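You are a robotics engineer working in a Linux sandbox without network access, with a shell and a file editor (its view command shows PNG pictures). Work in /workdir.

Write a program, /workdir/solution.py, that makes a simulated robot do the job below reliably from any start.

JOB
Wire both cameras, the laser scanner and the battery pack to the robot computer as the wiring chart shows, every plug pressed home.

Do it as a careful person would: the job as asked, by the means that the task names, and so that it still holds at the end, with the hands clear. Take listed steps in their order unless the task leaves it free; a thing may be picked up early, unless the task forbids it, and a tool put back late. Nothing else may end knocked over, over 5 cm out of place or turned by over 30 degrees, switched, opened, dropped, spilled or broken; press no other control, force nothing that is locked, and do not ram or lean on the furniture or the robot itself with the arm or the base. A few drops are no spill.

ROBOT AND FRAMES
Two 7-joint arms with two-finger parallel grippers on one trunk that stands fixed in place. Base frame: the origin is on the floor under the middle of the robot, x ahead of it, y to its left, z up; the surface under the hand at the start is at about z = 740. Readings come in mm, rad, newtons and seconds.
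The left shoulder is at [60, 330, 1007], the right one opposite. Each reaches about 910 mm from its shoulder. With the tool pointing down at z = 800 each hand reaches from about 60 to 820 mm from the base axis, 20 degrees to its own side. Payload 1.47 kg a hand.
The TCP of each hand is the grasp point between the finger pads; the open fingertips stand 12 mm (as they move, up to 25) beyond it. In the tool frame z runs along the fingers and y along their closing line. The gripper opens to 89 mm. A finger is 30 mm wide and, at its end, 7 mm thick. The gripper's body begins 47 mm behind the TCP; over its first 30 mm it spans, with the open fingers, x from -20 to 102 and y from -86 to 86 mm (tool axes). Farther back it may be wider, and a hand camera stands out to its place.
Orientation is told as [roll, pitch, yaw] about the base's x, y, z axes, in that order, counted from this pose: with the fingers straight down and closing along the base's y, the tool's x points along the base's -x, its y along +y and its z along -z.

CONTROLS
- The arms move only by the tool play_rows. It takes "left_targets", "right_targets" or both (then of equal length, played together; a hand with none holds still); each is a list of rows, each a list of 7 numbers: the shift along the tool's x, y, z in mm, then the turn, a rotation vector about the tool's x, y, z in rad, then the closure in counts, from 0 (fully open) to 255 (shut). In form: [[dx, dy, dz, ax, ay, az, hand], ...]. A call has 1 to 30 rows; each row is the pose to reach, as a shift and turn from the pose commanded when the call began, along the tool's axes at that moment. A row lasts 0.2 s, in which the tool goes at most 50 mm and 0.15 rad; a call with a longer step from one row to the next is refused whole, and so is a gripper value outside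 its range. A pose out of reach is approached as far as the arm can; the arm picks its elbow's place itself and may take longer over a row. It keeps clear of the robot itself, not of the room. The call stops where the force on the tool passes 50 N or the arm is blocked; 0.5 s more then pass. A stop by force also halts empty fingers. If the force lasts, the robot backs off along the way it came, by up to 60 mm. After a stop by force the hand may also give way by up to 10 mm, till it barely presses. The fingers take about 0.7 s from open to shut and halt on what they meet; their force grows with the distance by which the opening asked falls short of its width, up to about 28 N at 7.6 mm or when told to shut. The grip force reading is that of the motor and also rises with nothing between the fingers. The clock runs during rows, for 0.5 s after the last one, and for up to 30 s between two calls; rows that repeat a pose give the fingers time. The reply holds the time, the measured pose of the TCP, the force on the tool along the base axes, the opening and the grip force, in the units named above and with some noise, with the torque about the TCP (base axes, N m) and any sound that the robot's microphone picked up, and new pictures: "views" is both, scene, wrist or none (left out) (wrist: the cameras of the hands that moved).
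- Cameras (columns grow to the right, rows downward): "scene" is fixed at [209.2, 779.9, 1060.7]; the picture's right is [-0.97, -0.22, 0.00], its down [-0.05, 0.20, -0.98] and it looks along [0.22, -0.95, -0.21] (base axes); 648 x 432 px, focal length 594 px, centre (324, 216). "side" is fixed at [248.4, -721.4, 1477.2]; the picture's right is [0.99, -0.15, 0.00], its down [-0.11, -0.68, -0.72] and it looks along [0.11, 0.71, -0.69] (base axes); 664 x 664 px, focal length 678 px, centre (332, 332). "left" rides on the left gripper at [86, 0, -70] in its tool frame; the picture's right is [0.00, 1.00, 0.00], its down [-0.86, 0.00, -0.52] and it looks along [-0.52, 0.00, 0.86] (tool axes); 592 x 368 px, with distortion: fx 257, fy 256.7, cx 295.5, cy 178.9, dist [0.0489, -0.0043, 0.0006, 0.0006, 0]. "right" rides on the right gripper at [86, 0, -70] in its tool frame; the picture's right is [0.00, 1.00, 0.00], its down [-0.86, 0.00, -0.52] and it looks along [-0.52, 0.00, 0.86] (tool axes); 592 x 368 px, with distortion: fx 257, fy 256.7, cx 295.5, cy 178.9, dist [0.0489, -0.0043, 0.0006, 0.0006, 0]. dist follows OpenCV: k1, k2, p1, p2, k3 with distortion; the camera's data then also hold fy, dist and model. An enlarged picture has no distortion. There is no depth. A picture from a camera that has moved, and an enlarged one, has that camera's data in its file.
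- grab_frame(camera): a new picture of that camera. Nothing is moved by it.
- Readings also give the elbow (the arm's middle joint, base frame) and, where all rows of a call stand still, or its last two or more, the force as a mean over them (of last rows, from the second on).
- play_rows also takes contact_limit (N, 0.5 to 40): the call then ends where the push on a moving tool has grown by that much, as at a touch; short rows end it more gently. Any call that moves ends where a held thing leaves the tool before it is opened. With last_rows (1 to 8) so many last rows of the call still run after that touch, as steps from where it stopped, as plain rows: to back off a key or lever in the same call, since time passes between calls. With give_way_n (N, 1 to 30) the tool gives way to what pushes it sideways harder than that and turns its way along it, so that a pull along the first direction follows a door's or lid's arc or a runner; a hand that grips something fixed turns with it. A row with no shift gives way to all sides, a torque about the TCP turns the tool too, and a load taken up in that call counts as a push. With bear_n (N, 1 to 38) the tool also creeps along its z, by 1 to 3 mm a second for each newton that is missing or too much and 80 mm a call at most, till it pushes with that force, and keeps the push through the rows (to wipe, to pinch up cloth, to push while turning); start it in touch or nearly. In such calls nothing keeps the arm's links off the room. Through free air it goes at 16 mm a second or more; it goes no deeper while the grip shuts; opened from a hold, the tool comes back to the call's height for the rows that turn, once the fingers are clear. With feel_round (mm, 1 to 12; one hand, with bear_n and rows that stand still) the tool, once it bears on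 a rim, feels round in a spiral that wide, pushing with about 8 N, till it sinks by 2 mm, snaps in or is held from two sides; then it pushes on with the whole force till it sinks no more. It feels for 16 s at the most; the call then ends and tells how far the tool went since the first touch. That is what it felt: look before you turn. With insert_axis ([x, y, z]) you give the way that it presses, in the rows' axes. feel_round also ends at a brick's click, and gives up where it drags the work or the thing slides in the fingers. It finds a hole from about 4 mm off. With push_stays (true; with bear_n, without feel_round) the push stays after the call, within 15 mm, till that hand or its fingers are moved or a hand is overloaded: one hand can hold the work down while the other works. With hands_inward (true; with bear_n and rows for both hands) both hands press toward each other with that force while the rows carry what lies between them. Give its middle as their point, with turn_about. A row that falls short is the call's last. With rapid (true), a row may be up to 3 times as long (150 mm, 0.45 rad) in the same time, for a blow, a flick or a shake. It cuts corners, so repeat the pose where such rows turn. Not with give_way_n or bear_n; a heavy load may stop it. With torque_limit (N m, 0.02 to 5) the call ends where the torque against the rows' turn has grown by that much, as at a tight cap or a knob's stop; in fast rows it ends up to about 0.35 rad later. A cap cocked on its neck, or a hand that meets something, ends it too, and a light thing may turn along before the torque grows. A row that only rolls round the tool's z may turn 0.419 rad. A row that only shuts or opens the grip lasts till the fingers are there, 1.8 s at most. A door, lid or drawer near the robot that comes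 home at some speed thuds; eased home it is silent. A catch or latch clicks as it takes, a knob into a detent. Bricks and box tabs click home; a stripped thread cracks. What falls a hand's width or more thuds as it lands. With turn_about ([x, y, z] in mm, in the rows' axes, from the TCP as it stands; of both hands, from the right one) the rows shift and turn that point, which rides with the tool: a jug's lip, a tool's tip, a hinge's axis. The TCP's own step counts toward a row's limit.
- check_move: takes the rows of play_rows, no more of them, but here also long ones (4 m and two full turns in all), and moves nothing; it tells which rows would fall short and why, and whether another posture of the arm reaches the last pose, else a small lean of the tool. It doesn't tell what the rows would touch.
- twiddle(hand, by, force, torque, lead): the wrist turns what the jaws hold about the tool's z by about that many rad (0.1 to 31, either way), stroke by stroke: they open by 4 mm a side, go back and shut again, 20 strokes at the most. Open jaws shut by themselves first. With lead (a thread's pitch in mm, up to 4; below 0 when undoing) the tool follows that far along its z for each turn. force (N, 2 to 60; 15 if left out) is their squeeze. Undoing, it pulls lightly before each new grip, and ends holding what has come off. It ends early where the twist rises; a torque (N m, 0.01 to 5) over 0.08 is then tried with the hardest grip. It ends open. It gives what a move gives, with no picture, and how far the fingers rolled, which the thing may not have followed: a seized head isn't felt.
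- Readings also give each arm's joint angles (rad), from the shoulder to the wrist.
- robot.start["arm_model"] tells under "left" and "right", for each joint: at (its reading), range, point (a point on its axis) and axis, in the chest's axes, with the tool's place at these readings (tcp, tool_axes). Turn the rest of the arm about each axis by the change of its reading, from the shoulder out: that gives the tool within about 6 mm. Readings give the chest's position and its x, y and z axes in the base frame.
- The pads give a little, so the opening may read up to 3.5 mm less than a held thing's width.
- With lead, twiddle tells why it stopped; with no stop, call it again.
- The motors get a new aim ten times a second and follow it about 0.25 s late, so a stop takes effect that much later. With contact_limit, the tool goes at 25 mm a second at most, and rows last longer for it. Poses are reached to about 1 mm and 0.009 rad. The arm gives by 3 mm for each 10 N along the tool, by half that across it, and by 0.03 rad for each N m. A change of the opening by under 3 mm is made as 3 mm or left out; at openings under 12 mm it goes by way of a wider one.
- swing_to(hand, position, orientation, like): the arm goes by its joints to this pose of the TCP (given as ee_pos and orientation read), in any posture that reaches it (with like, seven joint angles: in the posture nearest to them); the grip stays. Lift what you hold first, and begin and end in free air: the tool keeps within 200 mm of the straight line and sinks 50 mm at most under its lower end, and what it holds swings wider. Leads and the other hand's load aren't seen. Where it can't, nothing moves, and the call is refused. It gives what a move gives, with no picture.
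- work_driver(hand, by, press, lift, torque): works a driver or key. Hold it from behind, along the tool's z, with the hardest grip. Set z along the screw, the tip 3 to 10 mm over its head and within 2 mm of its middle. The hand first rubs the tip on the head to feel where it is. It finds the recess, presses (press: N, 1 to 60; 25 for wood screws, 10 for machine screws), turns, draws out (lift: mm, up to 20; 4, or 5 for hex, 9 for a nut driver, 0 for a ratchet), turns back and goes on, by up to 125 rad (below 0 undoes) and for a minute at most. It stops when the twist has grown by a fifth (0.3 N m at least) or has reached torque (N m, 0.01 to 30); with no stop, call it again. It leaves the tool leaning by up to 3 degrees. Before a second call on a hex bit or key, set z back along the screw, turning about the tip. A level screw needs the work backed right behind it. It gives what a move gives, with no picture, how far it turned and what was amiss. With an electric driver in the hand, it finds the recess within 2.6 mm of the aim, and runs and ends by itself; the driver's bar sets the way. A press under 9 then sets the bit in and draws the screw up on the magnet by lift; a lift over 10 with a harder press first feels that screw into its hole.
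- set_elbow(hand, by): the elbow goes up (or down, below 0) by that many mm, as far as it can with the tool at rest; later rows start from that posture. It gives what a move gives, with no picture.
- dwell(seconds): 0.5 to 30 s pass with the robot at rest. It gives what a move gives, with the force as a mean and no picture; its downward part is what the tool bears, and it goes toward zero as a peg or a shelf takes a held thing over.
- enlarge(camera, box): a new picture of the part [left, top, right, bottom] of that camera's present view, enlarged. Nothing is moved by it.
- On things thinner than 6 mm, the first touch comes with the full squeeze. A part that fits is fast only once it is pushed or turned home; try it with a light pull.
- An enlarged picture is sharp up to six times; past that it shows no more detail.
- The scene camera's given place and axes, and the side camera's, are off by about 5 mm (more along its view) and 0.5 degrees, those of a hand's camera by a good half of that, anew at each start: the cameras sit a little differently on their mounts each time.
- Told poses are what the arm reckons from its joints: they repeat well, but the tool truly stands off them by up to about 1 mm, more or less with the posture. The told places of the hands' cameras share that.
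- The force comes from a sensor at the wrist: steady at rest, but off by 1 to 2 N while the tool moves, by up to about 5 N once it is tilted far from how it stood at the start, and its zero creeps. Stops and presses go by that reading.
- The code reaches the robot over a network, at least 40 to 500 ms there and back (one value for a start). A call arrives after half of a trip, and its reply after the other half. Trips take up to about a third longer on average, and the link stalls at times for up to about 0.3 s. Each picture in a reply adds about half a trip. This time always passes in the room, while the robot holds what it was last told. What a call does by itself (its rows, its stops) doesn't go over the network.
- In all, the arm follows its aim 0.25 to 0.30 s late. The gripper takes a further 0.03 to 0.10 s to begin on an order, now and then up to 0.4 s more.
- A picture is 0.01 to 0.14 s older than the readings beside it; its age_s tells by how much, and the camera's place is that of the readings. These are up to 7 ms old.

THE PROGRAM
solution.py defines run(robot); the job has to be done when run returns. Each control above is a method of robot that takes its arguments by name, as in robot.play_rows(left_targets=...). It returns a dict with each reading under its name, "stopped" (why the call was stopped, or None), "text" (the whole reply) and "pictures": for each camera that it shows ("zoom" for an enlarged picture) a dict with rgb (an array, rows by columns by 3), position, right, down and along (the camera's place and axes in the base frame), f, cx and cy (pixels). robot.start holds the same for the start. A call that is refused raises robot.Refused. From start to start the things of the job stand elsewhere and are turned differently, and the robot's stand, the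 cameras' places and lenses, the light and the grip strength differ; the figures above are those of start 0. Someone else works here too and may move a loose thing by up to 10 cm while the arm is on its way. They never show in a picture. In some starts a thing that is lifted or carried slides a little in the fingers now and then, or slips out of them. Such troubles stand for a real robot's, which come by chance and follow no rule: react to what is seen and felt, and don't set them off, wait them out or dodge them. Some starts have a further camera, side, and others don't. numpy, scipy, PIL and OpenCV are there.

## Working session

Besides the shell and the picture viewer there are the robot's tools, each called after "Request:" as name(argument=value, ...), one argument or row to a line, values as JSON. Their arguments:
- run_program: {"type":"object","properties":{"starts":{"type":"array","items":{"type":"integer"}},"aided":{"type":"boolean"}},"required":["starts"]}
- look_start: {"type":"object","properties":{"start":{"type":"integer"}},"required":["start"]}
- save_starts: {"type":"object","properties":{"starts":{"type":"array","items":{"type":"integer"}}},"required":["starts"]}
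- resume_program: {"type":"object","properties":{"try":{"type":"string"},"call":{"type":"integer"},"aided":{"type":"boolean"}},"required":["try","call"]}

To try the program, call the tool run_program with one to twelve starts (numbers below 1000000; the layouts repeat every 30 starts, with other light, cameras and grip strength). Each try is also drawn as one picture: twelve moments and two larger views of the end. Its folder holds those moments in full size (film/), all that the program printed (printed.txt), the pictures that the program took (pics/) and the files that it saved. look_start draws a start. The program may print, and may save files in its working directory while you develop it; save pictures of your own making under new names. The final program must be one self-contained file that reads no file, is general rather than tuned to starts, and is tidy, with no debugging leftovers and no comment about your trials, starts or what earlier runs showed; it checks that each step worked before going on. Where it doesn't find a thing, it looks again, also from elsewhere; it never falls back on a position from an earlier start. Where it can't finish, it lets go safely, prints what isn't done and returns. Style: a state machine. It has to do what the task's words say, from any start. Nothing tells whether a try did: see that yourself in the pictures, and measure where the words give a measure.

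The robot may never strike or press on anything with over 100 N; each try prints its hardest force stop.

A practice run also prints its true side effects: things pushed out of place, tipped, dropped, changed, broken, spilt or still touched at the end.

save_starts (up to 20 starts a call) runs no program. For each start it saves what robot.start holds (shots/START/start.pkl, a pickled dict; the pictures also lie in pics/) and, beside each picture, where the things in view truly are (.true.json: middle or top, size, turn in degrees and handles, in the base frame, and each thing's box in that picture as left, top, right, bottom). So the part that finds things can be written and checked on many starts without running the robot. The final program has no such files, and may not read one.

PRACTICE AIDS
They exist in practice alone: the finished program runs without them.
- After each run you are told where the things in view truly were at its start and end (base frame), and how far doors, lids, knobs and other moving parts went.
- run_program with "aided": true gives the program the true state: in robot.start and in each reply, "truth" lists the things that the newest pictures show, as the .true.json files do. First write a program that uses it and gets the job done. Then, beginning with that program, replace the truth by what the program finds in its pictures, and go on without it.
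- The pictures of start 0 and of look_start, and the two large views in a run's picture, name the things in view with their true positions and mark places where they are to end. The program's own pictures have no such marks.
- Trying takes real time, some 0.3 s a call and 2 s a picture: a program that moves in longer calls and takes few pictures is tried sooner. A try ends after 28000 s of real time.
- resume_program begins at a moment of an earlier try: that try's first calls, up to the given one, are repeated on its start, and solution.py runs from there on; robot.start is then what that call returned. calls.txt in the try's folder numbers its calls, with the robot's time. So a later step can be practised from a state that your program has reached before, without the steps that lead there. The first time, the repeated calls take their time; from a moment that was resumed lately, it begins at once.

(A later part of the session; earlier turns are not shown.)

```bash
cd /workdir && sed -n 1,520p solution.py
```

```text
"""Wire the sensor rig: two cameras, the laser scanner and the battery pack to the computer.

The plugs lie on the bench and the sockets face up.  Each plug is therefore taken
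with a leaning hand, turned nose down, lined up with its socket in the hand
camera's picture and pressed home.  Lengths are in mm, angles in rad.
"""
import functools
import itertools
import re
from collections import Counter
from dataclasses import dataclass, replace

import cv2
import numpy as np
from scipy.optimize import least_squares
from scipy.spatial.transform import Rotation

cv2.setNumThreads(1)

# ---------------------------------------------------------------- geometry

EX, EY, EZ = np.eye(3)
HANDS = ("left", "right")
SIDE = {"left": 1.0, "right": -1.0}
TOOL_DOWN = np.diag([-1.0, 1.0, -1.0])


def unit(v):
    v = np.asarray(v, float)
    return v / np.linalg.norm(v, axis=-1, keepdims=True)


def turn(vector):
    return Rotation.from_rotvec(vector).as_matrix()


def turn_vector(matrix):
    return Rotation.from_matrix(matrix).as_rotvec()


def angle_between(a, b):
    """Angle between two orientations."""
    trace = np.einsum("...ij,...ij->...", a, b)
    return np.arccos(np.clip((trace - 1) / 2, -1, 1))


class Pose:
    """A place p and an orientation R, whose columns are the axes."""

    def __init__(self, p, R):
        self.p, self.R = np.array(p, float), np.array(R, float)

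    def __mul__(self, other):
        return Pose(self.p + self.R @ other.p, self.R @ other.R)

    def inverse(self):
        return Pose(-self.R.T @ self.p, self.R.T)

    def apply(self, points):
        return np.asarray(points, float) @ self.R.T + self.p

    def shifted(self, by):
        return Pose(self.p + by, self.R)

    def nudged(self, step):
        """Shifted by step[:3] and turned by step[3:6], both in its own axes."""
        return self * Pose(step[:3], turn(step[3:6]))

    def toward(self, other, share):
        swing = turn_vector(self.R.T @ other.R)
        return Pose(self.p + share * (other.p - self.p), self.R @ turn(share * swing))


class View:
    """A picture together with its camera (x right, y down, z along the view)."""

    def __init__(self, picture, mount_error=None):
        self.rgb = np.ascontiguousarray(picture["rgb"][:, :, :3])
        u, _, vt = np.linalg.svd(np.stack([picture[k] for k in ("right", "down", "along")], 1))
        self.camera = Pose(picture["position"], u @ vt)
        if mount_error is not None:
            self.camera = self.camera * mount_error
        self.f = np.array([picture["f"], picture.get("fy", picture["f"])], float)
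        self.centre = np.array([picture["cx"], picture["cy"]], float) - 0.5
        self.dist = np.array(picture.get("dist", np.zeros(5)), float)
        self.size = np.array(self.rgb.shape[1::-1])
        self.colours = {}
        self.covers = []  # outlines of what stands in front of the plugs

    def project(self, points):
        local = (np.asarray(points, float) - self.camera.p) @ self.camera.R
        flat = local[..., :2] / np.maximum(local[..., 2:], 1e-3)
        if self.dist.any():
            r2 = np.minimum((flat ** 2).sum(-1, keepdims=True), 4.0)
            flat = flat * (1 + self.dist[0] * r2 + self.dist[1] * r2 ** 2)
        return self.centre + self.f * flat

    def rays(self, pixels):
        bent = (np.asarray(pixels, float) - self.centre) / self.f
        flat = bent
        for _ in range(5 if self.dist.any() else 0):
            r2 = (flat ** 2).sum(-1, keepdims=True)
            flat = bent / (1 + self.dist[0] * r2 + self.dist[1] * r2 ** 2)
        return unit(np.concatenate([flat, np.ones_like(flat[..., :1])], -1)) @ self.camera.R.T

    def on_level(self, pixels, z):
        rays = self.rays(pixels)
        return self.camera.p + rays * (z - self.camera.p[2]) / np.minimum(rays[..., 2:], -1e-3)

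    def scale(self, point):
        """Pixels to the mm at that point."""
        return self.f[0] / ((point - self.camera.p) @ self.camera.R[:, 2])

    def shows(self, pixels, margin=0):
        return ((pixels >= margin) & (pixels <= self.size - 1 - margin)).all(-1)


def sample(image, pixels):
    """Values of an image at fractional pixels; zero outside of it."""
    pixels = np.clip(np.asarray(pixels, np.float32), -9, 9000)
    flat = pixels.reshape(-1, 2)
    count = len(flat)
    grid = np.zeros((-(-count // 1024) * 1024, 2), np.float32)
    grid[:count] = flat
    values = cv2.remap(image, grid.reshape(-1, 1024, 2), None, cv2.INTER_LINEAR)
    return values.reshape(-1, *image.shape[2:])[:count].reshape(pixels.shape[:-1] + image.shape[2:])


def level_grid(xs, ys, z):
    x, y = np.meshgrid(xs, ys, indexing="ij")
    return np.stack([x, y, np.full(x.shape, float(z))], -1)


# ---------------------------------------------------------------- arms

WORST_STRAIN = 20.0


def short(value, wanted, span):
    """A cost for falling short of what is wanted."""
    return (np.clip(wanted - value, 0, None) / span) ** 2


def cross_matrix(a):
    return np.array([[0, -a[2], a[1]], [a[2], 0, -a[0]], [-a[1], a[0], 0]])


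class Arm:
    """Kinematics of one arm, for many postures (rows of q) at once."""

    def __init__(self, start, hand):
        model = start["arm_model"][hand]
        chest = Pose(start["chest position"], np.array(start["chest axes"]).T)
        self.side = SIDE[hand]
        self.zero = np.array(model["at"])
        self.low, self.high = np.array(model["range"]).T
        self.points = chest.apply(model["point"])
        self.axes = unit(np.array(model["axis"]) @ chest.R.T)
        self.tool = chest * Pose(model["tcp"], np.array(model["tool_axes"]).T)
        self.cross = [cross_matrix(a) for a in self.axes]
        rng = np.random.default_rng(0)
        self.seeds = rng.uniform([-0.4, 0.1, -0.9, 1.4, -2.0, -1.1, -2.9],
                                 [1.6, 0.9, 0.9, 2.6, 2.0, 1.7, 2.9], (40, 7))

    def forward(self, q):
        """Tool places, tool orientations, joint points and joint axes."""
        R, shift = np.tile(np.eye(3), (len(q), 1, 1)), np.zeros((len(q), 3))
        points, axes = [], []
        for i, K in enumerate(self.cross):
            points.append(R @ self.points[i] + shift)
            axes.append(R @ self.axes[i])
            angle = (q[:, i] - self.zero[i])[:, None, None]
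            R = R @ (np.eye(3) + np.sin(angle) * K + (1 - np.cos(angle)) * (K @ K))
            shift = points[-1] - R @ self.points[i]
        return R @ self.tool.p + shift, R @ self.tool.R, np.stack(points, 1), np.stack(axes, 1)

    @staticmethod
    def jacobian(p, points, axes):
        return np.concatenate([np.cross(axes, p[:, None] - points) / 300, axes], 2).transpose(0, 2, 1)

    def solve(self, p, R, seeds, rounds=24, shy=0.7):
        """Postures near the seeds that reach the poses, and which of them do.

        With shy at 0 the joints move as little as they can, as they do in play_rows.
        """
        q = np.array(seeds, float)
        for k in range(rounds + 1):
            at, now, points, axes = self.forward(q)
            error = np.concatenate([(p - at) / 300, turn_vector(R @ now.transpose(0, 2, 1))], 1)
            if k == rounds:
                return q, np.linalg.norm(error, axis=1) < 0.005
            J = self.jacobian(at, points, axes)
            spare = np.clip(self.low + 0.3 - q, 0, None) - np.clip(q - self.high + 0.3, 0, None)
            spare *= shy * (k < rounds - 4)
            rest = error - np.einsum("nij,nj->ni", J, spare)
            gain = np.linalg.solve(J @ J.transpose(0, 2, 1) + 1e-3 * np.eye(6), rest[..., None])
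            step = spare + (J.transpose(0, 2, 1) @ gain)[..., 0]
            step *= np.minimum(1, 0.5 / (np.abs(step).max(1, keepdims=True) + 1e-9))
            q = np.clip(q + step, self.low, self.high)

    def balls(self, q):
        """Balls that cover the arm: centres (posture, ball, 3) and radii."""
        p, R, points, _ = self.forward(q)
        shoulder, elbow, wrist, flange = (points[:, i] for i in (1, 3, 5, 6))
        head = flange - 90 * R[:, :, 2]
        chain = [(shoulder + s * (elbow - shoulder), 75) for s in (0, 0.33, 0.66, 1)]
        chain += [(elbow + s * (wrist - elbow), 70) for s in (0.25, 0.5, 0.75, 1)]
        chain += [(head, 55), (flange, 50), (p - 85 * R[:, :, 2], 60), (p - 15 * R[:, :, 2], 45),
                  (p + R @ HAND_CAMERA.p, 28)]
        return np.stack([c for c, _ in chain], 1), np.array([r for _, r in chain], float)

    def strain(self, q, ground, others, nimble=True):
        """How awkward each posture is; from about 10 on it is not to be used."""
        p, _, points, axes = self.forward(q)
        centres, radii = self.balls(q)
        margin = np.minimum(q - self.low, self.high - q)
        cost = short(margin, 0.3, 0.085).sum(1)
        elbow = points[:, 3]
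        cost += short(elbow[:, 2], 1190, 45) + short(self.side * elbow[:, 1], 170, 65)
        cost += short(-q[:, 3], -2.65, 0.09) + short(q[:, 3], 1.0, 0.22) + short(q[:, 5], -0.9, 0.15)
        if nimble:
            cost += short(np.linalg.svd(self.jacobian(p, points, axes), compute_uv=False)[:, -1], 0.28, 0.075)
        trunk = np.linalg.norm(centres[:, 6:, :2] - self.points[0, :2], axis=2) - radii[6:] - 60
        trunk = np.hypot(np.maximum(trunk, 0), np.clip(centres[:, 6:, 2] - self.points[0, 2] - 70, 0, None))
        cost += short(trunk.min(1), 40, 10)
        forearm = np.linalg.norm(centres[:, 5:8] - centres[:, -1:], axis=2).min(1) - 95
        cost += short(forearm, 30, 10)
        apart = np.linalg.norm(centres[:, :, None] - others[0], axis=3) - radii[:, None] - others[1]
        cost += short(apart.min((1, 2)), 60, 17)
        undersides = centres[:, 4:10, None] + radii[4:10, None, None] * np.array([[0, 0, -1], [0.8, 0, -0.6]])
        room = ground.headroom(undersides).min((1, 2))
        return cost + short(room, 30, 7) + short(room, 4, 0.6)

    def postures(self, R, paths, ground, others, near):
        """Postures from which rows can lead the tool along a path.

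        Each path is a row of places, passed with its orientation in R.  Returns, for
        every posture found, the number of its path, the joints at the path's first and
        last place, and the worst strain on the way.
        """
        seeds = np.vstack([near, self.seeds])
        which = np.repeat(np.arange(len(paths)), len(seeds))
        first, reached = self.solve(paths[which, 0], R[which], np.tile(seeds, (len(paths), 1)))
        cost = np.where(reached, self.strain(first, ground, others), np.inf)
        last = first
        for leg in range(1, paths.shape[1]):
            for share in (0.25, 0.5, 0.75, 1):
                which, first, last, cost = (v[cost < WORST_STRAIN] for v in (which, first, last, cost))
                if not len(which):
                    break
                place = (1 - share) * paths[which, leg - 1] + share * paths[which, leg]
                last, reached = self.solve(place, R[which], last, 2, 0)
                cost = np.where(reached, np.maximum(cost, self.strain(last, ground, others)), np.inf)
        return [v[cost < WORST_STRAIN] for v in (which, first, last, cost)]

    def swings(self, start, goal):
        """Rows of postures to swing through: with the joints turning evenly, and near the straight line."""
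        shares = np.linspace(0, 1, int(np.abs(goal - start).max() / 0.8) + 2)[:, None]
        even = start + shares * (goal - start)
        if len(even) == 2:
            return [even]
        p, R, _, _ = self.forward(even)
        straight = self.solve((p[0] + shares * (p[-1] - p[0]))[1:-1], R[1:-1], even[1:-1], 12)[0]
        return [even, np.vstack([start, straight, goal])]


# ---------------------------------------------------------------- the hand

HAND_CAMERA = Pose([86, 0, -70], turn([0, -0.543, 0]) @ turn([0, 0, np.pi / 2]))
FINGER_WIDTH, FINGER_END = 30.0, 24.6
SHOW_GAP = 36.0
SHOWN_CORNERS = np.array([[15, 25.05, 23.2], [15, -25.05, 23.2]])  # of the fingers, at that opening


def looking(place, target, down):
    """The tool's pose that puts its camera at a place, aimed at a target."""
    along = unit(np.asarray(target, float) - place)
    right = unit(np.cross(down, along))
    return Pose(place, np.stack([right, np.cross(along, right), along], 1)) * HAND_CAMERA.inverse()


def lowest_corner(tool):
    """The lower end of the fingers' front edge, midway between the two."""
    return min(tool.apply([[x * FINGER_WIDTH / 2, 0, FINGER_END] for x in (-1, 1)]), key=lambda corner: corner[2])


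def box_skin(low, high, step):
    """Points on the faces of a box."""
    sides = [np.linspace(a, b, int(np.ceil((b - a) / step)) + 1) for a, b in zip(low, high)]
    points = np.stack(np.meshgrid(*sides), -1).reshape(-1, 3)
    return points[((points == low) | (points == high)).any(1)]


def finger_boxes(gap):
    """The corners of the two fingers' ends."""
    return [np.array(list(itertools.product((-15, 15), (side * gap / 2, side * (gap / 2 + 7)), (-12, FINGER_END))))
            for side in (1, -1)]


BODY_SKIN = np.vstack([box_skin((-33, -50, -170), (33, 50, -50), 14), box_skin((-60, -22, -124), (-37, 22, -87), 12),
                       box_skin((76, -14, -104), (112, 14, -70), 12)])  # the gripper's body and the camera


@functools.cache
def hand_skin(gap):
    """Points on the hand with its fingers so far open, and the room that each is to be left."""
    inner = gap / 2
    finger = [box_skin((-15, max(inner - 4, 0), -12), (15, inner + 7, FINGER_END), 5),
              box_skin((-10, inner + 7, -22), (10, inner + 16, 13), 7)]
    finger += [box_skin((-9, inner + y, z - 14), (9, inner + y + 10, z), 9)
               for y, z in ((12, -20), (22, -28), (32, -35), (42, -42))]
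    fingers = np.vstack(finger + [part * [1, -1, 1] for part in finger])
    return np.vstack([fingers, BODY_SKIN]), np.repeat([0.0, 6.0], [len(fingers), len(BODY_SKIN)])


# ---------------------------------------------------------------- the rig

BENCH = 740.0
WORK_MIDDLE = np.array([550.0, 0.0, 0.0])

# Half sizes (x, y) of the holes and how round their corners are.
HOLES = {"usb": (2.85, 6.6, 0.0), "net": (4.6, 6.35, 0.0), "barrel": (3.15, 3.15, 3.15)}
RIM = 0.8

# Each socket: its place from the middle of the computer's row of ports, its
# kind, and how light the top round it is (0 is the hole, 1 the rim).
SOCKETS = {
    "LEFT": ((14, 205, 788), "usb", 2.0),
    "LASER": ((-14, 128, 778), "net", 0.3),
    "CAM A": ((0, 54, 788), "usb", 0.1),
    "CAM B": ((0, 18, 788), "usb", 0.1),
    "NET": ((0, -18, 788), "net", 0.1),
    "12 V": ((0, -54, 788), "barrel", 0.1),
    "BATT": ((-10, -128, 782), "barrel", 0.4),
    "RIGHT": ((14, -205, 788), "usb", 2.0),
}


def socket_scores(view, name, place, reach, step, gloss=0.0):
    """How much the picture looks like that socket at each level offset from a place.

    Seen at a slant, the hole may shine; gloss is how light it is then.
    """
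    _, kind, top = SOCKETS[name]
    half_x, half_y, corner = HOLES[kind]
    xs, ys = (step * np.arange(-n, n + 1) for n in (int((half_x + 3) / step), int((half_y + 3) / step)))
    beyond = np.abs(level_grid(xs, ys, 0)[..., :2]) - [half_x - corner, half_y - corner]
    outside = np.linalg.norm(np.maximum(beyond, 0), axis=2) + np.minimum(beyond.max(2), 0) - corner
    rim, beyond_rim = (np.clip((outside - edge) / step + 0.5, 0, 1) for edge in (0, RIM))
    pattern = gloss + (1 - gloss) * rim + (top - 1) * beyond_rim
    to_mm = np.linalg.inv(view.project(place + np.eye(3)[:2]) - view.project(place))
    blur = np.minimum(np.hypot(1.1 * np.linalg.norm(to_mm, axis=0), 0.15), 3.0) / step
    pattern = cv2.GaussianBlur(pattern.astype(np.float32), (0, 0), sigmaX=blur[1], sigmaY=blur[0])

    n = int(reach / step)
    xs, ys = (step * np.arange(-n - len(v) // 2, n + len(v) // 2 + 1) for v in (xs, ys))
    pixels = view.project(level_grid(place[0] + xs, place[1] + ys, place[2]))
    patch = sample(view.rgb.mean(2).astype(np.float32), pixels)
    patch += np.random.default_rng(0).normal(0, 0.7, patch.shape).astype(np.float32)
    scores = cv2.matchTemplate(patch, pattern, cv2.TM_CCOEFF_NORMED)
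    unseen = cv2.matchTemplate(np.float32(~view.shows(pixels)), np.ones_like(pattern), cv2.TM_CCORR)
    return np.where(unseen < 0.5, scores, 0)


def peak(scores):
    """The best offset from the middle of a score map, in its steps, and the score."""
    i, j = np.unravel_index(scores.argmax(), scores.shape)
    at = np.array([i, j], float)
    if not (0 < i < scores.shape[0] - 1 and 0 < j < scores.shape[1] - 1):
        return at * 0, 0.0
    for axis, (a, b, c) in enumerate((scores[i - 1:i + 2, j], scores[i, j - 1:j + 2])):
        at[axis] += 0.5 * (a - c) / min(a - 2 * b + c, -1e-9)
    return at - (np.array(scores.shape) - 1) / 2, float(scores[i, j])


def spot_socket(view, name, place, reach):
    """The pixel of a socket that is expected near a place, or None."""
    if not view.shows(view.project(place), 5) or view.scale(place) < 0:
        return None
    step = float(np.clip(0.8 / view.scale(place), 0.15, 0.4))
    offset, score = peak(np.maximum(*(socket_scores(view, name, place, reach, step, gloss) for gloss in (0, 0.7))))
    return view.project(place + [*(offset * step), 0]) if score > 0.72 else None


def spot_fingertip(view, tool, corner):
    """The pixel of a finger's outer corner, given in the tool's frame, against the bench; or None."""
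    step, outward = 0.1, np.sign(corner[1])
    axes = np.array([[0, outward, 0], [0, 0, 1]])
    offsets = level_grid(*2 * [step * np.arange(-110, 111)], 0)[..., :2]
    rgb = sample(view.rgb.astype(np.float32), view.project(tool.apply(corner + offsets @ axes)))
    dark, bright = np.percentile(rgb.max(2), [3, 80])
    light = np.maximum(rgb.max(2), 3 * np.ptp(rgb, axis=2))
    patch = np.clip((light - dark) / (bright - dark + 1), 0.35, 0.7).astype(np.float32)
    patch += np.random.default_rng(0).normal(0, 0.01, patch.shape).astype(np.float32)
    pattern = np.clip(offsets[80:-80, 80:-80].max(2) / 0.3 + 0.5, 0, 1).astype(np.float32)
    offset, score = peak(cv2.matchTemplate(patch, pattern, cv2.TM_CCOEFF_NORMED))
    return view.project(tool.apply(corner + step * offset @ axes)) if score > 0.85 else None


def find_rig(views):
    """The rig's origin, from the pattern of all its sockets; None if that is not plain."""
    step, total = 0.7, 0
    for view in views:
        scores = 0
        for name, (place, _, _) in SOCKETS.items():
            likeness = np.maximum(socket_scores(view, name, WORK_MIDDLE + place, 230, step), 0)
            scores += cv2.dilate(likeness ** 3, np.ones((5, 5)))
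        total += cv2.dilate(scores, np.ones((21, 21)))
    offset, score = peak(cv2.GaussianBlur(total, (0, 0), 5))
    return WORK_MIDDLE + [*(offset * step), 0] if score > 4.5 else None


class Rig:
    """Where the rig stands and how the hand cameras sit, from all sockets and fingertips seen so far."""

    def __init__(self, origin):
        self.first = origin
        self.values = np.zeros(15)
        self.sightings = []

    @property
    def origin(self):
        return self.first + self.values[:3]

    def socket(self, name):
        return self.origin + SOCKETS[name][0]

    def mount_error(self, hand):
        values = self.values[3:].reshape(2, 6)[HANDS.index(hand)]
        return Pose(values[:3], turn(values[3:]))

    def learn_sockets(self, picture, hand, names, reach):
        """Take in those of the named sockets that the picture shows.

        Returns for each the place on its line of sight that is nearest to where it should be.
        """
        told, view = View(picture), View(picture, self.mount_error(hand))
        pixels = {name: spot_socket(view, name, self.socket(name), reach) for name in names}
        pixels = {name: pixel for name, pixel in pixels.items() if pixel is not None}
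        for name, pixel in pixels.items():
            doubt = np.hypot(0.25 / view.scale(self.socket(name)), 0.4)
            self.add(hand, told, pixel, self.first + SOCKETS[name][0], told.camera.R, doubt)
        self.adjust()
        view = View(picture, self.mount_error(hand))
        rays = {name: view.rays(pixel) for name, pixel in pixels.items()}
        return {name: view.camera.p + ray * ((self.socket(name) - view.camera.p) @ ray) for name, ray in rays.items()}

    def learn_fingers(self, picture, hand, tool, corners):
        """Take in the fingers' corners, given in the tool's frame; returns whether the picture shows them."""
        told, view = View(picture), View(picture, self.mount_error(hand))
        pixels = [spot_fingertip(view, tool, corner) for corner in corners]
        if any(pixel is None for pixel in pixels):
            return False
        for corner, pixel in zip(corners, pixels):
            self.add(hand, told, pixel, tool.apply(corner), np.zeros((3, 3)), 0.1)
        self.adjust()
        return True

    def add(self, hand, told, pixel, place, moves_with_rig, doubt):
        ray = told.rays(pixel) @ told.camera.R
        self.sightings.append((HANDS.index(hand), told.camera.inverse().apply(place), moves_with_rig, ray, doubt))

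    def adjust(self):
        if not self.sightings:
            return
        hands, places, axes, rays, doubts = (np.array(v) for v in zip(*self.sightings))
        spread = np.array([30, 30, 1.0] + 2 * [1.6, 1.6, 3.5, 0.004, 0.004, 0.004])

        def misses(values):
            mounts = values[3:].reshape(2, 6)[hands]
            seen = Rotation.from_rotvec(-mounts[:, 3:]).apply(places + values[:3] @ axes - mounts[:, :3])
            miss = np.cross(seen, rays) / doubts[:, None]
            miss /= (1 + axes.any((1, 2))[:, None] * (miss ** 2).sum(1, keepdims=True) / 6) ** 0.4
            return np.concatenate([miss.ravel(), values / spread])

        self.values = least_squares(misses, self.values, x_scale=spread, max_nfev=60).x

# ---------------------------------------------------------------- plugs in pictures
# A plug's frame: x toward its tip, y across its width, z through its thickness.

CORD_RADIUS = 2.3


def rounded_box(middle, half, radius):
    """Points whose hull is a box with rounded edges."""
    steps = np.array(np.meshgrid(*3 * [[-1, -0.45, 0, 0.45, 1]])).reshape(3, -1).T
    ways = unit(steps[np.abs(steps).max(1) == 1])
    corners = np.array(np.meshgrid(*3 * [[-1, 1]])).reshape(3, -1).T
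    return np.vstack([middle + c * (np.array(half) - radius) + radius * ways[(ways * c >= 0).all(1)]
                      for c in corners])


def cone(x0, r0, x1, r1):
    angles = np.linspace(0, 2 * np.pi, 16, endpoint=False)
    return np.array([[x, r * np.cos(a), r * np.sin(a)] for x, r in ((x0, r0), (x1, r1)) for a in angles])


class Lead:
    """One lead: its colour, the shape of its two plugs and the sockets that it joins."""

    def __init__(self, name, port, device, length, hue, tint, body, rounding, tip):
        self.name, self.port, self.device, self.length = name, port, device, length
        self.sockets = (port, device)
        self.hue, self.tint = hue, np.array(tint, np.float32)
        self.half = np.array(body) / 2
        self.rounding = rounding
        self.keyless = SOCKETS[port][1] == "barrel"
        self.depth = tip[0]
        self.nose = np.array([self.half[0] + self.depth, 0, 0])
        self.body = rounded_box(np.zeros(3), self.half, rounding)
        self.tip = rounded_box(self.nose - [self.depth / 2, 0, 0], np.array(tip) / 2, 0.5)
        self.boot = cone(-self.half[0], 3.85, -self.half[0] - 10, 2.7)
        self.stub = cone(-self.half[0] - 9, CORD_RADIUS, -self.half[0] - 18, CORD_RADIUS)

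    def layers(self, view):
        """The picture's mask of this colour, and how strongly each pixel is tinted with it."""
        if self.name not in view.colours:
            rgb = cv2.GaussianBlur(view.rgb.astype(np.float32), (0, 0), 0.7)
            hue, saturation, value = cv2.split(cv2.cvtColor(rgb, cv2.COLOR_RGB2HSV))
            mask = np.abs((hue - self.hue[0] + 180) % 360 - 180) < self.hue[1]
```

Request:
run_program(
  starts=[137,138,139,140,141,142,143,144,145,146,147,148],
)

```text
start 137: the program ran to its end; ended at 546 s after 392 calls; force stops 0; side effects: none; picture: runs/039_start137/film.png
truly, at the start (base frame, mm): green lead middle [439.0, 34.0, 744.0]; green plug middle [428.0, 201.0, 746.0], turned 3.0 degrees; green plug middle [450.0, -133.0, 746.0], turned 3.0 degrees; red lead middle [442.0, 166.0, 743.0]; red plug middle [470.0, 309.0, 746.0], turned -11.0 degrees; red plug middle [414.0, 23.0, 746.0], turned -10.0 degrees; orange lead middle [391.0, 138.0, 743.0]; orange plug middle [386.0, 323.0, 745.0], turned 1.0 degrees; orange plug middle [396.0, -48.0, 745.0], turned 1.0 degrees; purple lead middle [350.0, 146.0, 743.0]; purple plug middle [351.0, 352.0, 745.0], turned 0.0 degrees; purple plug middle [350.0, -59.0, 745.0], turned 0.0 degrees; drive unit middle [388.0, -232.0, 771.0], turned -90.0 degrees; battery middle [495.0, -230.0, 751.0], turned -86.0 degrees; drive unit middle [388.0, -318.0, 771.0], turned -90.0 degrees; motor board middle [495.0, -310.0, 751.0], turned -93.0 degrees
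truly, at the end (base frame, mm): green lead middle [585.0, 179.0, 878.0]; green plug middle [561.0, 250.0, 791.0], turned 90.0 degrees; green plug middle [575.0, 104.0, 801.0], turned -90.0 degrees; red lead middle [570.0, 19.0, 875.0]; red plug middle [564.0, -6.0, 796.0], turned 91.0 degrees; red plug middle [574.0, 68.0, 802.0], turned -88.0 degrees; orange lead middle [561.0, 258.0, 838.0]; orange plug middle [589.0, 327.0, 803.0], turned 91.0 degrees; orange plug middle [575.0, 140.0, 803.0], turned -89.0 degrees; purple lead middle [598.0, 38.0, 884.0]; purple plug middle [575.0, 176.0, 803.0], turned 89.0 degrees; purple plug middle [588.0, -83.0, 803.0], turned -90.0 degrees; drive unit middle [388.0, -232.0, 771.0], turned -90.0 degrees; battery middle [495.0, -230.0, 751.0], turned -86.0 degrees; drive unit middle [388.0, -318.0, 771.0], turned -90.0 degrees; motor board middle [495.0, -310.0, 751.0], turned -93.0 degrees
All eight plugs are home.

start 138: the program ran to its end; ended at 845 s after 655 calls; force stops 0; side effects: rig green a on the floor; picture: runs/039_start138/film.png
truly, at the start (base frame, mm): green lead middle [339.0, -66.0, 743.0]; green plug middle [358.0, 100.0, 746.0], turned -6.0 degrees; green plug middle [321.0, -232.0, 746.0], turned -6.0 degrees; red lead middle [389.0, 52.0, 743.0]; red plug middle [390.0, 198.0, 746.0], turned -1.0 degrees; red plug middle [385.0, -93.0, 746.0], turned -1.0 degrees; orange lead middle [290.0, -11.0, 743.0]; orange plug middle [294.0, 175.0, 745.0], turned -1.0 degrees; orange plug middle [285.0, -196.0, 745.0], turned -1.0 degrees; purple lead middle [258.0, 45.0, 743.0]; purple plug middle [266.0, 250.0, 745.0], turned -2.0 degrees; purple plug middle [250.0, -161.0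, 745.0], turned -2.0 degrees; drive unit middle [287.0, -332.0, 771.0], turned -90.0 degrees; battery middle [395.0, -330.0, 751.0], turned -86.0 degrees; drive unit middle [287.0, -418.0, 771.0], turned -90.0 degrees; motor board middle [395.0, -410.0, 751.0], turned -93.0 degrees
truly, at the end (base frame, mm): green lead middle [303.0, 121.0, 17.0]; green plug middle [310.0, 204.0, 8.0], turned 151.0 degrees; green plug middle [187.0, 94.0, 53.0], turned -116.0 degrees; red lead middle [451.0, -48.0, 863.0]; red plug middle [465.0, -106.0, 796.0], turned 152.0 degrees; red plug middle [475.0, -32.0, 802.0], turned -96.0 degrees; orange lead middle [490.0, 120.0, 887.0]; orange plug middle [489.0, 227.0, 803.0], turned 92.0 degrees; orange plug middle [475.0, 40.0, 803.0], turned -90.0 degrees; purple lead middle [460.0, -65.0, 866.0]; purple plug middle [475.0, 76.0, 803.0], turned 88.0 degrees; purple plug middle [489.0, -183.0, 803.0], turned -89.0 degrees; drive unit middle [287.0, -332.0, 771.0], turned -90.0 degrees; battery middle [395.0, -330.0, 751.0], turned -86.0 degrees; drive unit middle [287.0, -418.0, 771.0], turned -90.0 degrees; motor board middle [395.0, -410.0, 751.0], turned -93.0 degrees
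search: the green lead cannot be taken anywhere
search: the green lead cannot be taken anywhere
search: the green lead cannot be taken anywhere
search: the green lead cannot be taken anywhere
search: the green lead cannot be taken anywhere
search: the green lead cannot be taken anywhere
search: the green lead cannot be taken anywhere
Not done: no plug is home in LASER, NET

start 139: the program ran to its end; ended at 697 s after 443 calls; force stops 0; side effects: none; picture: runs/039_start139/film.png
truly, at the start (base frame, mm): green lead middle [401.0, -10.0, 745.0]; green plug middle [417.0, 156.0, 746.0], turned -5.0 degrees; green plug middle [409.0, -177.0, 746.0], turned 14.0 degrees; red lead middle [475.0, 16.0, 743.0]; red plug middle [490.0, 161.0, 746.0], turned -6.0 degrees; red plug middle [458.0, -129.0, 746.0], turned -6.0 degrees; orange lead middle [415.0, -113.0, 743.0]; orange plug middle [394.0, 70.0, 745.0], turned -6.0 degrees; orange plug middle [451.0, -295.0, 745.0], turned 8.0 degrees; purple lead middle [358.0, -82.0, 743.0]; purple plug middle [355.0, 123.0, 745.0], turned 1.0 degrees; purple plug middle [361.0, -288.0, 745.0], turned 1.0 degrees; drive unit middle [388.0, -382.0, 771.0], turned -90.0 degrees; battery middle [495.0, -380.0, 751.0], turned -86.0 degrees; drive unit middle [388.0, -468.0, 771.0], turned -90.0 degrees; motor board middle [495.0, -460.0, 751.0], turned -93.0 degrees
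truly, at the end (base frame, mm): green lead middle [591.0, 21.0, 874.0]; green plug middle [561.0, 100.0, 791.0], turned 90.0 degrees; green plug middle [575.0, -46.0, 801.0], turned -89.0 degrees; red lead middle [580.0, -131.0, 874.0]; red plug middle [565.0, -156.0, 796.0], turned 87.0 degrees; red plug middle [575.0, -82.0, 802.0], turned -91.0 degrees; orange lead middle [597.0, 98.0, 883.0]; orange plug middle [589.0, 177.0, 803.0], turned 89.0 degrees; orange plug middle [575.0, -10.0, 803.0], turned -90.0 degrees; purple lead middle [605.0, -98.0, 882.0]; purple plug middle [575.0, 26.0, 802.0], turned 88.0 degrees; purple plug middle [589.0, -233.0, 803.0], turned -90.0 degrees; drive unit middle [388.0, -382.0, 771.0], turned -90.0 degrees; battery middle [495.0, -380.0, 751.0], turned -86.0 degrees; drive unit middle [388.0, -468.0, 771.0], turned -90.0 degrees; motor board middle [495.0, -460.0, 751.0], turned -93.0 degrees
take: the purple plug is not in the hand
All eight plugs are home.

start 140: the program ran to its end; ended at 622 s after 401 calls; force stops 0; side effects: none; picture: runs/039_start140/film.png
truly, at the start (base frame, mm): green lead middle [417.0, 32.0, 743.0]; green plug middle [391.0, 197.0, 746.0], turned 9.0 degrees; green plug middle [443.0, -134.0, 746.0], turned 9.0 degrees; red lead middle [498.0, -10.0, 743.0]; red plug middle [502.0, 136.0, 746.0], turned -2.0 degrees; red plug middle [494.0, -156.0, 746.0], turned -2.0 degrees; orange lead middle [401.0, -84.0, 743.0]; orange plug middle [353.0, 94.0, 745.0], turned 19.0 degrees; orange plug middle [427.0, -268.0, 745.0], turned 4.0 degrees; purple lead middle [324.0, -82.0, 743.0]; purple plug middle [315.0, 124.0, 745.0], turned 3.0 degrees; purple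 plug middle [333.0, -287.0, 745.0], turned 3.0 degrees; drive unit middle [388.0, -382.0, 771.0], turned -90.0 degrees; battery middle [495.0, -380.0, 751.0], turned -86.0 degrees; drive unit middle [388.0, -468.0, 771.0], turned -90.0 degrees; motor board middle [495.0, -460.0, 751.0], turned -93.0 degrees
truly, at the end (base frame, mm): green lead middle [589.0, 20.0, 875.0]; green plug middle [561.0, 100.0, 791.0], turned 90.0 degrees; green plug middle [575.0, -46.0, 801.0], turned -92.0 degrees; red lead middle [579.0, -134.0, 872.0]; red plug middle [565.0, -156.0, 796.0], turned 70.0 degrees; red plug middle [575.0, -82.0, 802.0], turned -120.0 degrees; orange lead middle [590.0, 96.0, 889.0]; orange plug middle [589.0, 177.0, 803.0], turned 88.0 degrees; orange plug middle [575.0, -10.0, 803.0], turned -91.0 degrees; purple lead middle [603.0, -98.0, 881.0]; purple plug middle [575.0, 26.0, 803.0], turned 89.0 degrees; purple plug middle [589.0, -233.0, 803.0], turned -89.0 degrees; drive unit middle [388.0, -382.0, 771.0], turned -90.0 degrees; battery middle [495.0, -380.0, 751.0], turned -86.0 degrees; drive unit middle [388.0, -468.0, 771.0], turned -90.0 degrees; motor board middle [495.0, -460.0, 751.0], turned -93.0 degrees
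All eight plugs are home.

start 141: the program ran to its end; ended at 2570 s after 1648 calls; force stops 0; side effects: none; picture: runs/039_start141/film.png
truly, at the start (base frame, mm): green lead middle [328.0, 110.0, 743.0]; green plug middle [322.0, 277.0, 746.0], turned 0.0 degrees; green plug middle [338.0, -57.0, 746.0], turned 5.0 degrees; red lead middle [399.0, 67.0, 743.0]; red plug middle [389.0, 212.0, 746.0], turned 3.0 degrees; red plug middle [407.0, -79.0, 746.0], turned 4.0 degrees; orange lead middle [316.0, 1.0, 743.0]; orange plug middle [289.0, 185.0, 745.0], turned 8.0 degrees; orange plug middle [342.0, -183.0, 745.0], turned 8.0 degrees; purple lead middle [261.0, -12.0, 743.0]; purple plug middle [228.0, 191.0, 745.0], turned 9.0 degrees; purple plug middle [294.0, -215.0, 745.0], turned 9.0 degrees; battery middle [395.0, -280.0, 751.0], turned -86.0 degrees; drive unit middle [288.0, -282.0, 771.0], turned -90.0 degrees; top deck middle [505.0, -320.0, 748.0], turned -88.0 degrees; wiring chart middle [754.0, 8.0, 873.0], turned -89.0 degrees
truly, at the end (base frame, mm): green lead middle [484.0, 120.0, 878.0]; green plug middle [461.0, 200.0, 791.0], turned 91.0 degrees; green plug middle [475.0, 54.0, 801.0], turned -90.0 degrees; red lead middle [473.0, 8.0, 849.0]; red plug middle [465.0, -56.0, 796.0], turned 150.0 degrees; red plug middle [475.0, 17.0, 803.0], turned 95.0 degrees; orange lead middle [468.0, 162.0, 835.0]; orange plug middle [475.0, 90.0, 803.0], turned 89.0 degrees; orange plug middle [488.0, 277.0, 803.0], turned -89.0 degrees; purple lead middle [477.0, 15.0, 824.0]; purple plug middle [489.0, -133.0, 803.0], turned 91.0 degrees; purple plug middle [475.0, 126.0, 803.0], turned 91.0 degrees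; drive unit middle [288.0, -282.0, 771.0], turned -90.0 degrees; battery middle [395.0, -280.0, 751.0], turned -86.0 degrees; drive unit middle [288.0, -368.0, 771.0], turned -90.0 degrees; motor board middle [395.0, -360.0, 751.0], turned -93.0 degrees
lay_down: the left hand ended 9 mm short (None)
take: the fingers have too little of the purple plug
take: the red plug is not seen in the hand
approach: the orange plug is no longer where it was
approach: the orange plug is no longer where it was
approach: the orange plug is no longer where it was
take: the fingers met something over the orange plug
hoist: the orange plug is not in the hand
All eight plugs are home.

start 142: the program ran to its end; ended at 495 s after 385 calls; force stops 0; side effects: none; picture: runs/039_start142/film.png
truly, at the start (base frame, mm): green lead middle [487.0, 56.0, 743.0]; green plug middle [469.0, 222.0, 746.0], turned 6.0 degrees; green plug middle [504.0, -111.0, 746.0], turned 6.0 degrees; red lead middle [553.0, -87.0, 743.0]; red plug middle [546.0, 59.0, 746.0], turned 3.0 degrees; red plug middle [559.0, -232.0, 746.0], turned 3.0 degrees; orange lead middle [420.0, -63.0, 743.0]; orange plug middle [432.0, 122.0, 745.0], turned -4.0 degrees; orange plug middle [408.0, -248.0, 745.0], turned -4.0 degrees; purple lead middle [373.0, 47.0, 743.0]; purple plug middle [375.0, 253.0, 745.0], turned 0.0 degrees; purple plug middle [371.0, -158.0, 745.0], turned 0.0 degrees; drive unit middle [437.0, -332.0, 771.0], turned -90.0 degrees; battery middle [545.0, -330.0, 751.0], turned -86.0 degrees; drive unit middle [437.0, -418.0, 771.0], turned -90.0 degrees; motor board middle [545.0, -410.0, 751.0], turned -93.0 degrees
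truly, at the end (base frame, mm): green lead middle [634.0, 82.0, 879.0]; green plug middle [611.0, 150.0, 791.0], turned 91.0 degrees; green plug middle [625.0, 4.0, 800.0], turned -92.0 degrees; red lead middle [633.0, -61.0, 876.0]; red plug middle [625.0, -32.0, 802.0], turned 150.0 degrees; red plug middle [615.0, -106.0, 796.0], turned -121.0 degrees; orange lead middle [637.0, 144.0, 889.0]; orange plug middle [639.0, 227.0, 803.0], turned 90.0 degrees; orange plug middle [625.0, 40.0, 803.0], turned -91.0 degrees; purple lead middle [636.0, -63.0, 887.0]; purple plug middle [625.0, 76.0, 803.0], turned 89.0 degrees; purple plug middle [639.0, -183.0, 802.0], turned -90.0 degrees; drive unit middle [437.0, -332.0, 771.0], turned -90.0 degrees; battery middle [545.0, -330.0, 751.0], turned -86.0 degrees; motor board middle [545.0, -410.0, 751.0], turned -93.0 degrees; top deck middle [655.0, -370.0, 748.0], turned -88.0 degrees
All eight plugs are home.

start 143: the program ran to its end; ended at 521 s after 390 calls; force stops 0; side effects: none; picture: runs/039_start143/film.png
truly, at the start (base frame, mm): green lead middle [461.0, -69.0, 743.0]; green plug middle [456.0, 98.0, 746.0], turned 2.0 degrees; green plug middle [467.0, -236.0, 746.0], turned 2.0 degrees; red lead middle [544.0, 92.0, 743.0]; red plug middle [533.0, 237.0, 746.0], turned 4.0 degrees; red plug middle [553.0, -53.0, 746.0], turned 4.0 degrees; orange lead middle [428.0, 28.0, 743.0]; orange plug middle [433.0, 213.0, 745.0], turned -2.0 degrees; orange plug middle [422.0, -158.0, 745.0], turned -2.0 degrees; purple lead middle [370.0, 48.0, 743.0]; purple plug middle [367.0, 254.0, 745.0], turned 1.0 degrees; purple plug middle [372.0, -157.0, 745.0], turned 1.0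 degrees; drive unit middle [438.0, -332.0, 771.0], turned -90.0 degrees; battery middle [545.0, -330.0, 751.0], turned -86.0 degrees; drive unit middle [438.0, -418.0, 771.0], turned -90.0 degrees; motor board middle [545.0, -410.0, 751.0], turned -93.0 degrees
truly, at the end (base frame, mm): green lead middle [634.0, 69.0, 877.0]; green plug middle [611.0, 150.0, 791.0], turned 90.0 degrees; green plug middle [625.0, 4.0, 801.0], turned -90.0 degrees; red lead middle [614.0, -70.0, 878.0]; red plug middle [615.0, -106.0, 796.0], turned 149.0 degrees; red plug middle [624.0, -32.0, 803.0], turned -91.0 degrees; orange lead middle [647.0, 128.0, 889.0]; orange plug middle [639.0, 227.0, 803.0], turned 90.0 degrees; orange plug middle [625.0, 40.0, 802.0], turned -89.0 degrees; purple lead middle [641.0, -63.0, 886.0]; purple plug middle [625.0, 76.0, 803.0], turned 92.0 degrees; purple plug middle [639.0, -183.0, 803.0], turned -87.0 degrees; drive unit middle [438.0, -332.0, 771.0], turned -90.0 degrees; battery middle [545.0, -330.0, 751.0], turned -86.0 degrees; drive unit middle [438.0, -418.0, 771.0], turned -90.0 degrees; motor board middle [545.0, -410.0, 751.0], turned -93.0 degrees
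All eight plugs are home.

start 144: the program ran to its end; ended at 551 s after 422 calls; force stops 0; side effects: none; picture: runs/039_start144/film.png
truly, at the start (base frame, mm): green lead middle [331.0, -64.0, 743.0]; green plug middle [324.0, 100.0, 746.0], turned -7.0 degrees; green plug middle [342.0, -229.0, 746.0], turned -4.0 degrees; red lead middle [375.0, -136.0, 744.0]; red plug middle [329.0, 1.0, 746.0], turned 25.0 degrees; red plug middle [399.0, -279.0, 746.0], turned 8.0 degrees; orange lead middle [335.0, -86.0, 744.0]; orange plug middle [381.0, 93.0, 745.0], turned -8.0 degrees; orange plug middle [289.0, -265.0, 745.0], turned -9.0 degrees; purple lead middle [249.0, -125.0, 743.0]; purple plug middle [233.0, 80.0, 745.0], turned 5.0 degrees; purple plug middle [266.0, -330.0, 745.0], turned 5.0 degrees; top deck middle [505.0, -470.0, 748.0], turned -88.0 degrees; battery middle [395.0, -430.0, 751.0], turned -86.0 degrees; motor board middle [395.0, -510.0, 751.0], turned -93.0 degrees; drive unit middle [288.0, -432.0, 771.0], turned -90.0 degrees
truly, at the end (base frame, mm): green lead middle [478.0, -19.0, 881.0]; green plug middle [461.0, 50.0, 790.0], turned 91.0 degrees; green plug middle [475.0, -96.0, 801.0], turned -89.0 degrees; red lead middle [481.0, -177.0, 878.0]; red plug middle [475.0, -132.0, 802.0], turned 56.0 degrees; red plug middle [465.0, -206.0, 796.0], turned -120.0 degrees; orange lead middle [507.0, 26.0, 883.0]; orange plug middle [489.0, 127.0, 803.0], turned 91.0 degrees; orange plug middle [475.0, -60.0, 803.0], turned -89.0 degrees; purple lead middle [487.0, -164.0, 887.0]; purple plug middle [475.0, -24.0, 803.0], turned 91.0 degrees; purple plug middle [489.0, -283.0, 803.0], turned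 -89.0 degrees; drive unit middle [288.0, -432.0, 771.0], turned -90.0 degrees; battery middle [395.0, -430.0, 751.0], turned -86.0 degrees; drive unit middle [288.0, -518.0, 771.0], turned -90.0 degrees; motor board middle [395.0, -510.0, 751.0], turned -93.0 degrees
All eight plugs are home.

start 145: the program ran to its end; ended at 558 s after 428 calls; force stops 0; side effects: none; picture: runs/039_start145/film.png
truly, at the start (base frame, mm): green lead middle [332.0, 100.0, 743.0]; green plug middle [330.0, 267.0, 746.0], turned 1.0 degrees; green plug middle [335.0, -68.0, 746.0], turned 1.0 degrees; red lead middle [384.0, 54.0, 743.0]; red plug middle [394.0, 200.0, 746.0], turned -5.0 degrees; red plug middle [371.0, -91.0, 746.0], turned -4.0 degrees; orange lead middle [284.0, 60.0, 743.0]; orange plug middle [273.0, 245.0, 745.0], turned 3.0 degrees; orange plug middle [293.0, -125.0, 745.0], turned 3.0 degrees; purple lead middle [213.0, -22.0, 743.0]; purple plug middle [214.0, 184.0, 745.0], turned 0.0 degrees; purple plug middle [213.0, -227.0, 745.0], turned 0.0 degrees; drive unit middle [288.0, -282.0, 771.0], turned -90.0 degrees; battery middle [395.0, -280.0, 751.0], turned -86.0 degrees; wiring chart middle [683.0, 4.0, 873.0], turned -87.0 degrees; drive unit middle [288.0, -368.0, 771.0], turned -90.0 degrees
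truly, at the end (base frame, mm): green lead middle [482.0, 119.0, 878.0]; green plug middle [461.0, 200.0, 791.0], turned 92.0 degrees; green plug middle [475.0, 54.0, 801.0], turned -89.0 degrees; red lead middle [482.0, -29.0, 874.0]; red plug middle [465.0, -56.0, 796.0], turned 63.0 degrees; red plug middle [475.0, 18.0, 802.0], turned -92.0 degrees; orange lead middle [487.0, 194.0, 890.0]; orange plug middle [488.0, 277.0, 803.0], turned 91.0 degrees; orange plug middle [475.0, 90.0, 803.0], turned -91.0 degrees; purple lead middle [486.0, -3.0, 889.0]; purple plug middle [475.0, 126.0, 803.0], turned 91.0 degrees; purple plug middle [489.0, -133.0, 803.0], turned -89.0 degrees; drive unit middle [288.0, -282.0, 771.0], turned -90.0 degrees; battery middle [395.0, -280.0, 751.0], turned -86.0 degrees; drive unit middle [288.0, -368.0, 771.0], turned -90.0 degrees; motor board middle [395.0, -360.0, 751.0], turned -93.0 degrees
release: the right hand ended 50 mm short (None)
All eight plugs are home.

start 146: the program ran to its end; ended at 499 s after 409 calls; force stops 0; side effects: none; picture: runs/039_start146/film.png
truly, at the start (base frame, mm): green lead middle [397.0, -76.0, 743.0]; green plug middle [377.0, 91.0, 746.0], turned 8.0 degrees; green plug middle [424.0, -241.0, 746.0], turned 13.0 degrees; red lead middle [427.0, 0.0, 743.0]; red plug middle [428.0, 146.0, 746.0], turned -1.0 degrees; red plug middle [427.0, -145.0, 746.0], turned 2.0 degrees; orange lead middle [336.0, -65.0, 743.0]; orange plug middle [328.0, 120.0, 745.0], turned 2.0 degrees; orange plug middle [343.0, -250.0, 745.0], turned 2.0 degrees; purple lead middle [293.0, -13.0, 743.0]; purple plug middle [297.0, 193.0, 745.0], turned -1.0 degrees; purple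 plug middle [289.0, -218.0, 745.0], turned -1.0 degrees; drive unit middle [338.0, -382.0, 771.0], turned -90.0 degrees; battery middle [445.0, -380.0, 751.0], turned -86.0 degrees; drive unit middle [338.0, -468.0, 771.0], turned -90.0 degrees; motor board middle [445.0, -460.0, 751.0], turned -93.0 degrees
truly, at the end (base frame, mm): green lead middle [533.0, 29.0, 879.0]; green plug middle [511.0, 100.0, 791.0], turned 92.0 degrees; green plug middle [525.0, -46.0, 801.0], turned -89.0 degrees; red lead middle [521.0, -129.0, 877.0]; red plug middle [515.0, -156.0, 796.0], turned 107.0 degrees; red plug middle [525.0, -82.0, 802.0], turned -90.0 degrees; orange lead middle [524.0, 89.0, 832.0]; orange plug middle [539.0, 177.0, 803.0], turned 91.0 degrees; orange plug middle [525.0, -10.0, 803.0], turned -90.0 degrees; purple lead middle [546.0, -112.0, 885.0]; purple plug middle [525.0, 26.0, 803.0], turned 89.0 degrees; purple plug middle [539.0, -233.0, 803.0], turned -89.0 degrees; drive unit middle [338.0, -382.0, 771.0], turned -90.0 degrees; battery middle [445.0, -380.0, 751.0], turned -86.0 degrees; drive unit middle [338.0, -468.0, 771.0], turned -90.0 degrees; motor board middle [445.0, -460.0, 751.0], turned -93.0 degrees
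All eight plugs are home.

start 147: the program ran to its end; ended at 585 s after 463 calls; force stops 0; side effects: none; picture: runs/039_start147/film.png
truly, at the start (base frame, mm): green lead middle [496.0, 98.0, 743.0]; green plug middle [508.0, 265.0, 746.0], turned 1.0 degrees; green plug middle [459.0, -64.0, 746.0], turned -17.0 degrees; red lead middle [552.0, 134.0, 743.0]; red plug middle [559.0, 279.0, 746.0], turned -3.0 degrees; red plug middle [544.0, -12.0, 746.0], turned -3.0 degrees; orange lead middle [455.0, 48.0, 743.0]; orange plug middle [405.0, 227.0, 745.0], turned 16.0 degrees; orange plug middle [507.0, -130.0, 745.0], turned 17.0 degrees; purple lead middle [394.0, 141.0, 743.0]; purple plug middle [379.0, 346.0, 745.0], turned 4.0 degrees; purple plug middle [410.0, -64.0, 745.0], turned 4.0 degrees; drive unit middle [438.0, -232.0, 771.0], turned -90.0 degrees; drive unit middle [438.0, -318.0, 771.0], turned -90.0 degrees; battery middle [545.0, -230.0, 751.0], turned -86.0 degrees; motor board middle [545.0, -310.0, 751.0], turned -93.0 degrees
truly, at the end (base frame, mm): green lead middle [632.0, 179.0, 879.0]; green plug middle [611.0, 250.0, 791.0], turned 91.0 degrees; green plug middle [625.0, 104.0, 801.0], turned -90.0 degrees; red lead middle [621.0, 19.0, 876.0]; red plug middle [614.0, -6.0, 796.0], turned 96.0 degrees; red plug middle [624.0, 68.0, 803.0], turned -91.0 degrees; orange lead middle [634.0, 248.0, 887.0]; orange plug middle [639.0, 327.0, 803.0], turned 89.0 degrees; orange plug middle [625.0, 140.0, 803.0], turned -90.0 degrees; purple lead middle [637.0, 39.0, 888.0]; purple plug middle [624.0, 176.0, 803.0], turned 91.0 degrees; purple plug middle [639.0, -83.0, 803.0], turned -90.0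 degrees; drive unit middle [438.0, -232.0, 771.0], turned -90.0 degrees; battery middle [545.0, -230.0, 751.0], turned -86.0 degrees; motor board middle [545.0, -310.0, 751.0], turned -93.0 degrees; top deck middle [655.0, -270.0, 748.0], turned -88.0 degrees
carry: the left arm finds no way
take: the orange plug is not in the hand
All eight plugs are home.

start 148: the program ran to its end; ended at 848 s after 703 calls; force stops 0; side effects: none; picture: runs/039_start148/film.png
truly, at the start (base frame, mm): green lead middle [364.0, 52.0, 744.0]; green plug middle [380.0, 218.0, 746.0], turned -5.0 degrees; green plug middle [327.0, -109.0, 746.0], turned -21.0 degrees; red lead middle [442.0, 108.0, 743.0]; red plug middle [452.0, 254.0, 746.0], turned -4.0 degrees; red plug middle [431.0, -37.0, 746.0], turned -4.0 degrees; orange lead middle [344.0, -7.0, 743.0]; orange plug middle [311.0, 176.0, 745.0], turned 9.0 degrees; orange plug middle [374.0, -189.0, 745.0], turned 5.0 degrees; purple lead middle [280.0, 52.0, 743.0]; purple plug middle [267.0, 257.0, 745.0], turned 4.0 degrees; purple plug middle [293.0, -153.0, 745.0], turned 4.0 degrees; battery middle [445.0, -280.0, 751.0], turned -86.0 degrees; drive unit middle [337.0, -282.0, 771.0], turned -90.0 degrees; motor board middle [445.0, -360.0, 751.0], turned -93.0 degrees; top deck middle [555.0, -320.0, 748.0], turned -88.0 degrees
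truly, at the end (base frame, mm): green lead middle [531.0, 129.0, 880.0]; green plug middle [511.0, 200.0, 791.0], turned 89.0 degrees; green plug middle [525.0, 54.0, 801.0], turned -90.0 degrees; red lead middle [517.0, -29.0, 876.0]; red plug middle [515.0, -56.0, 796.0], turned 150.0 degrees; red plug middle [525.0, 19.0, 802.0], turned -89.0 degrees; orange lead middle [536.0, 194.0, 890.0]; orange plug middle [539.0, 277.0, 802.0], turned 91.0 degrees; orange plug middle [525.0, 90.0, 803.0], turned -89.0 degrees; purple lead middle [540.0, -13.0, 886.0]; purple plug middle [525.0, 126.0, 803.0], turned 89.0 degrees; purple plug middle [539.0, -133.0, 803.0], turned -89.0 degrees; drive unit middle [337.0, -282.0, 771.0], turned -90.0 degrees; battery middle [445.0, -280.0, 751.0], turned -86.0 degrees; drive unit middle [337.0, -368.0, 771.0], turned -90.0 degrees; motor board middle [445.0, -360.0, 751.0], turned -93.0 degrees
release: the red plug did not snap home in 12 V
release: the red plug did not snap home in 12 V
release: the red plug did not snap home in 12 V
release: the red plug did not snap home in 12 V
release: the red plug did not snap home in 12 V
release: the red plug did not snap home in 12 V
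release: the red plug did not snap home in 12 V
Not done: no plug is home in 12 V
```

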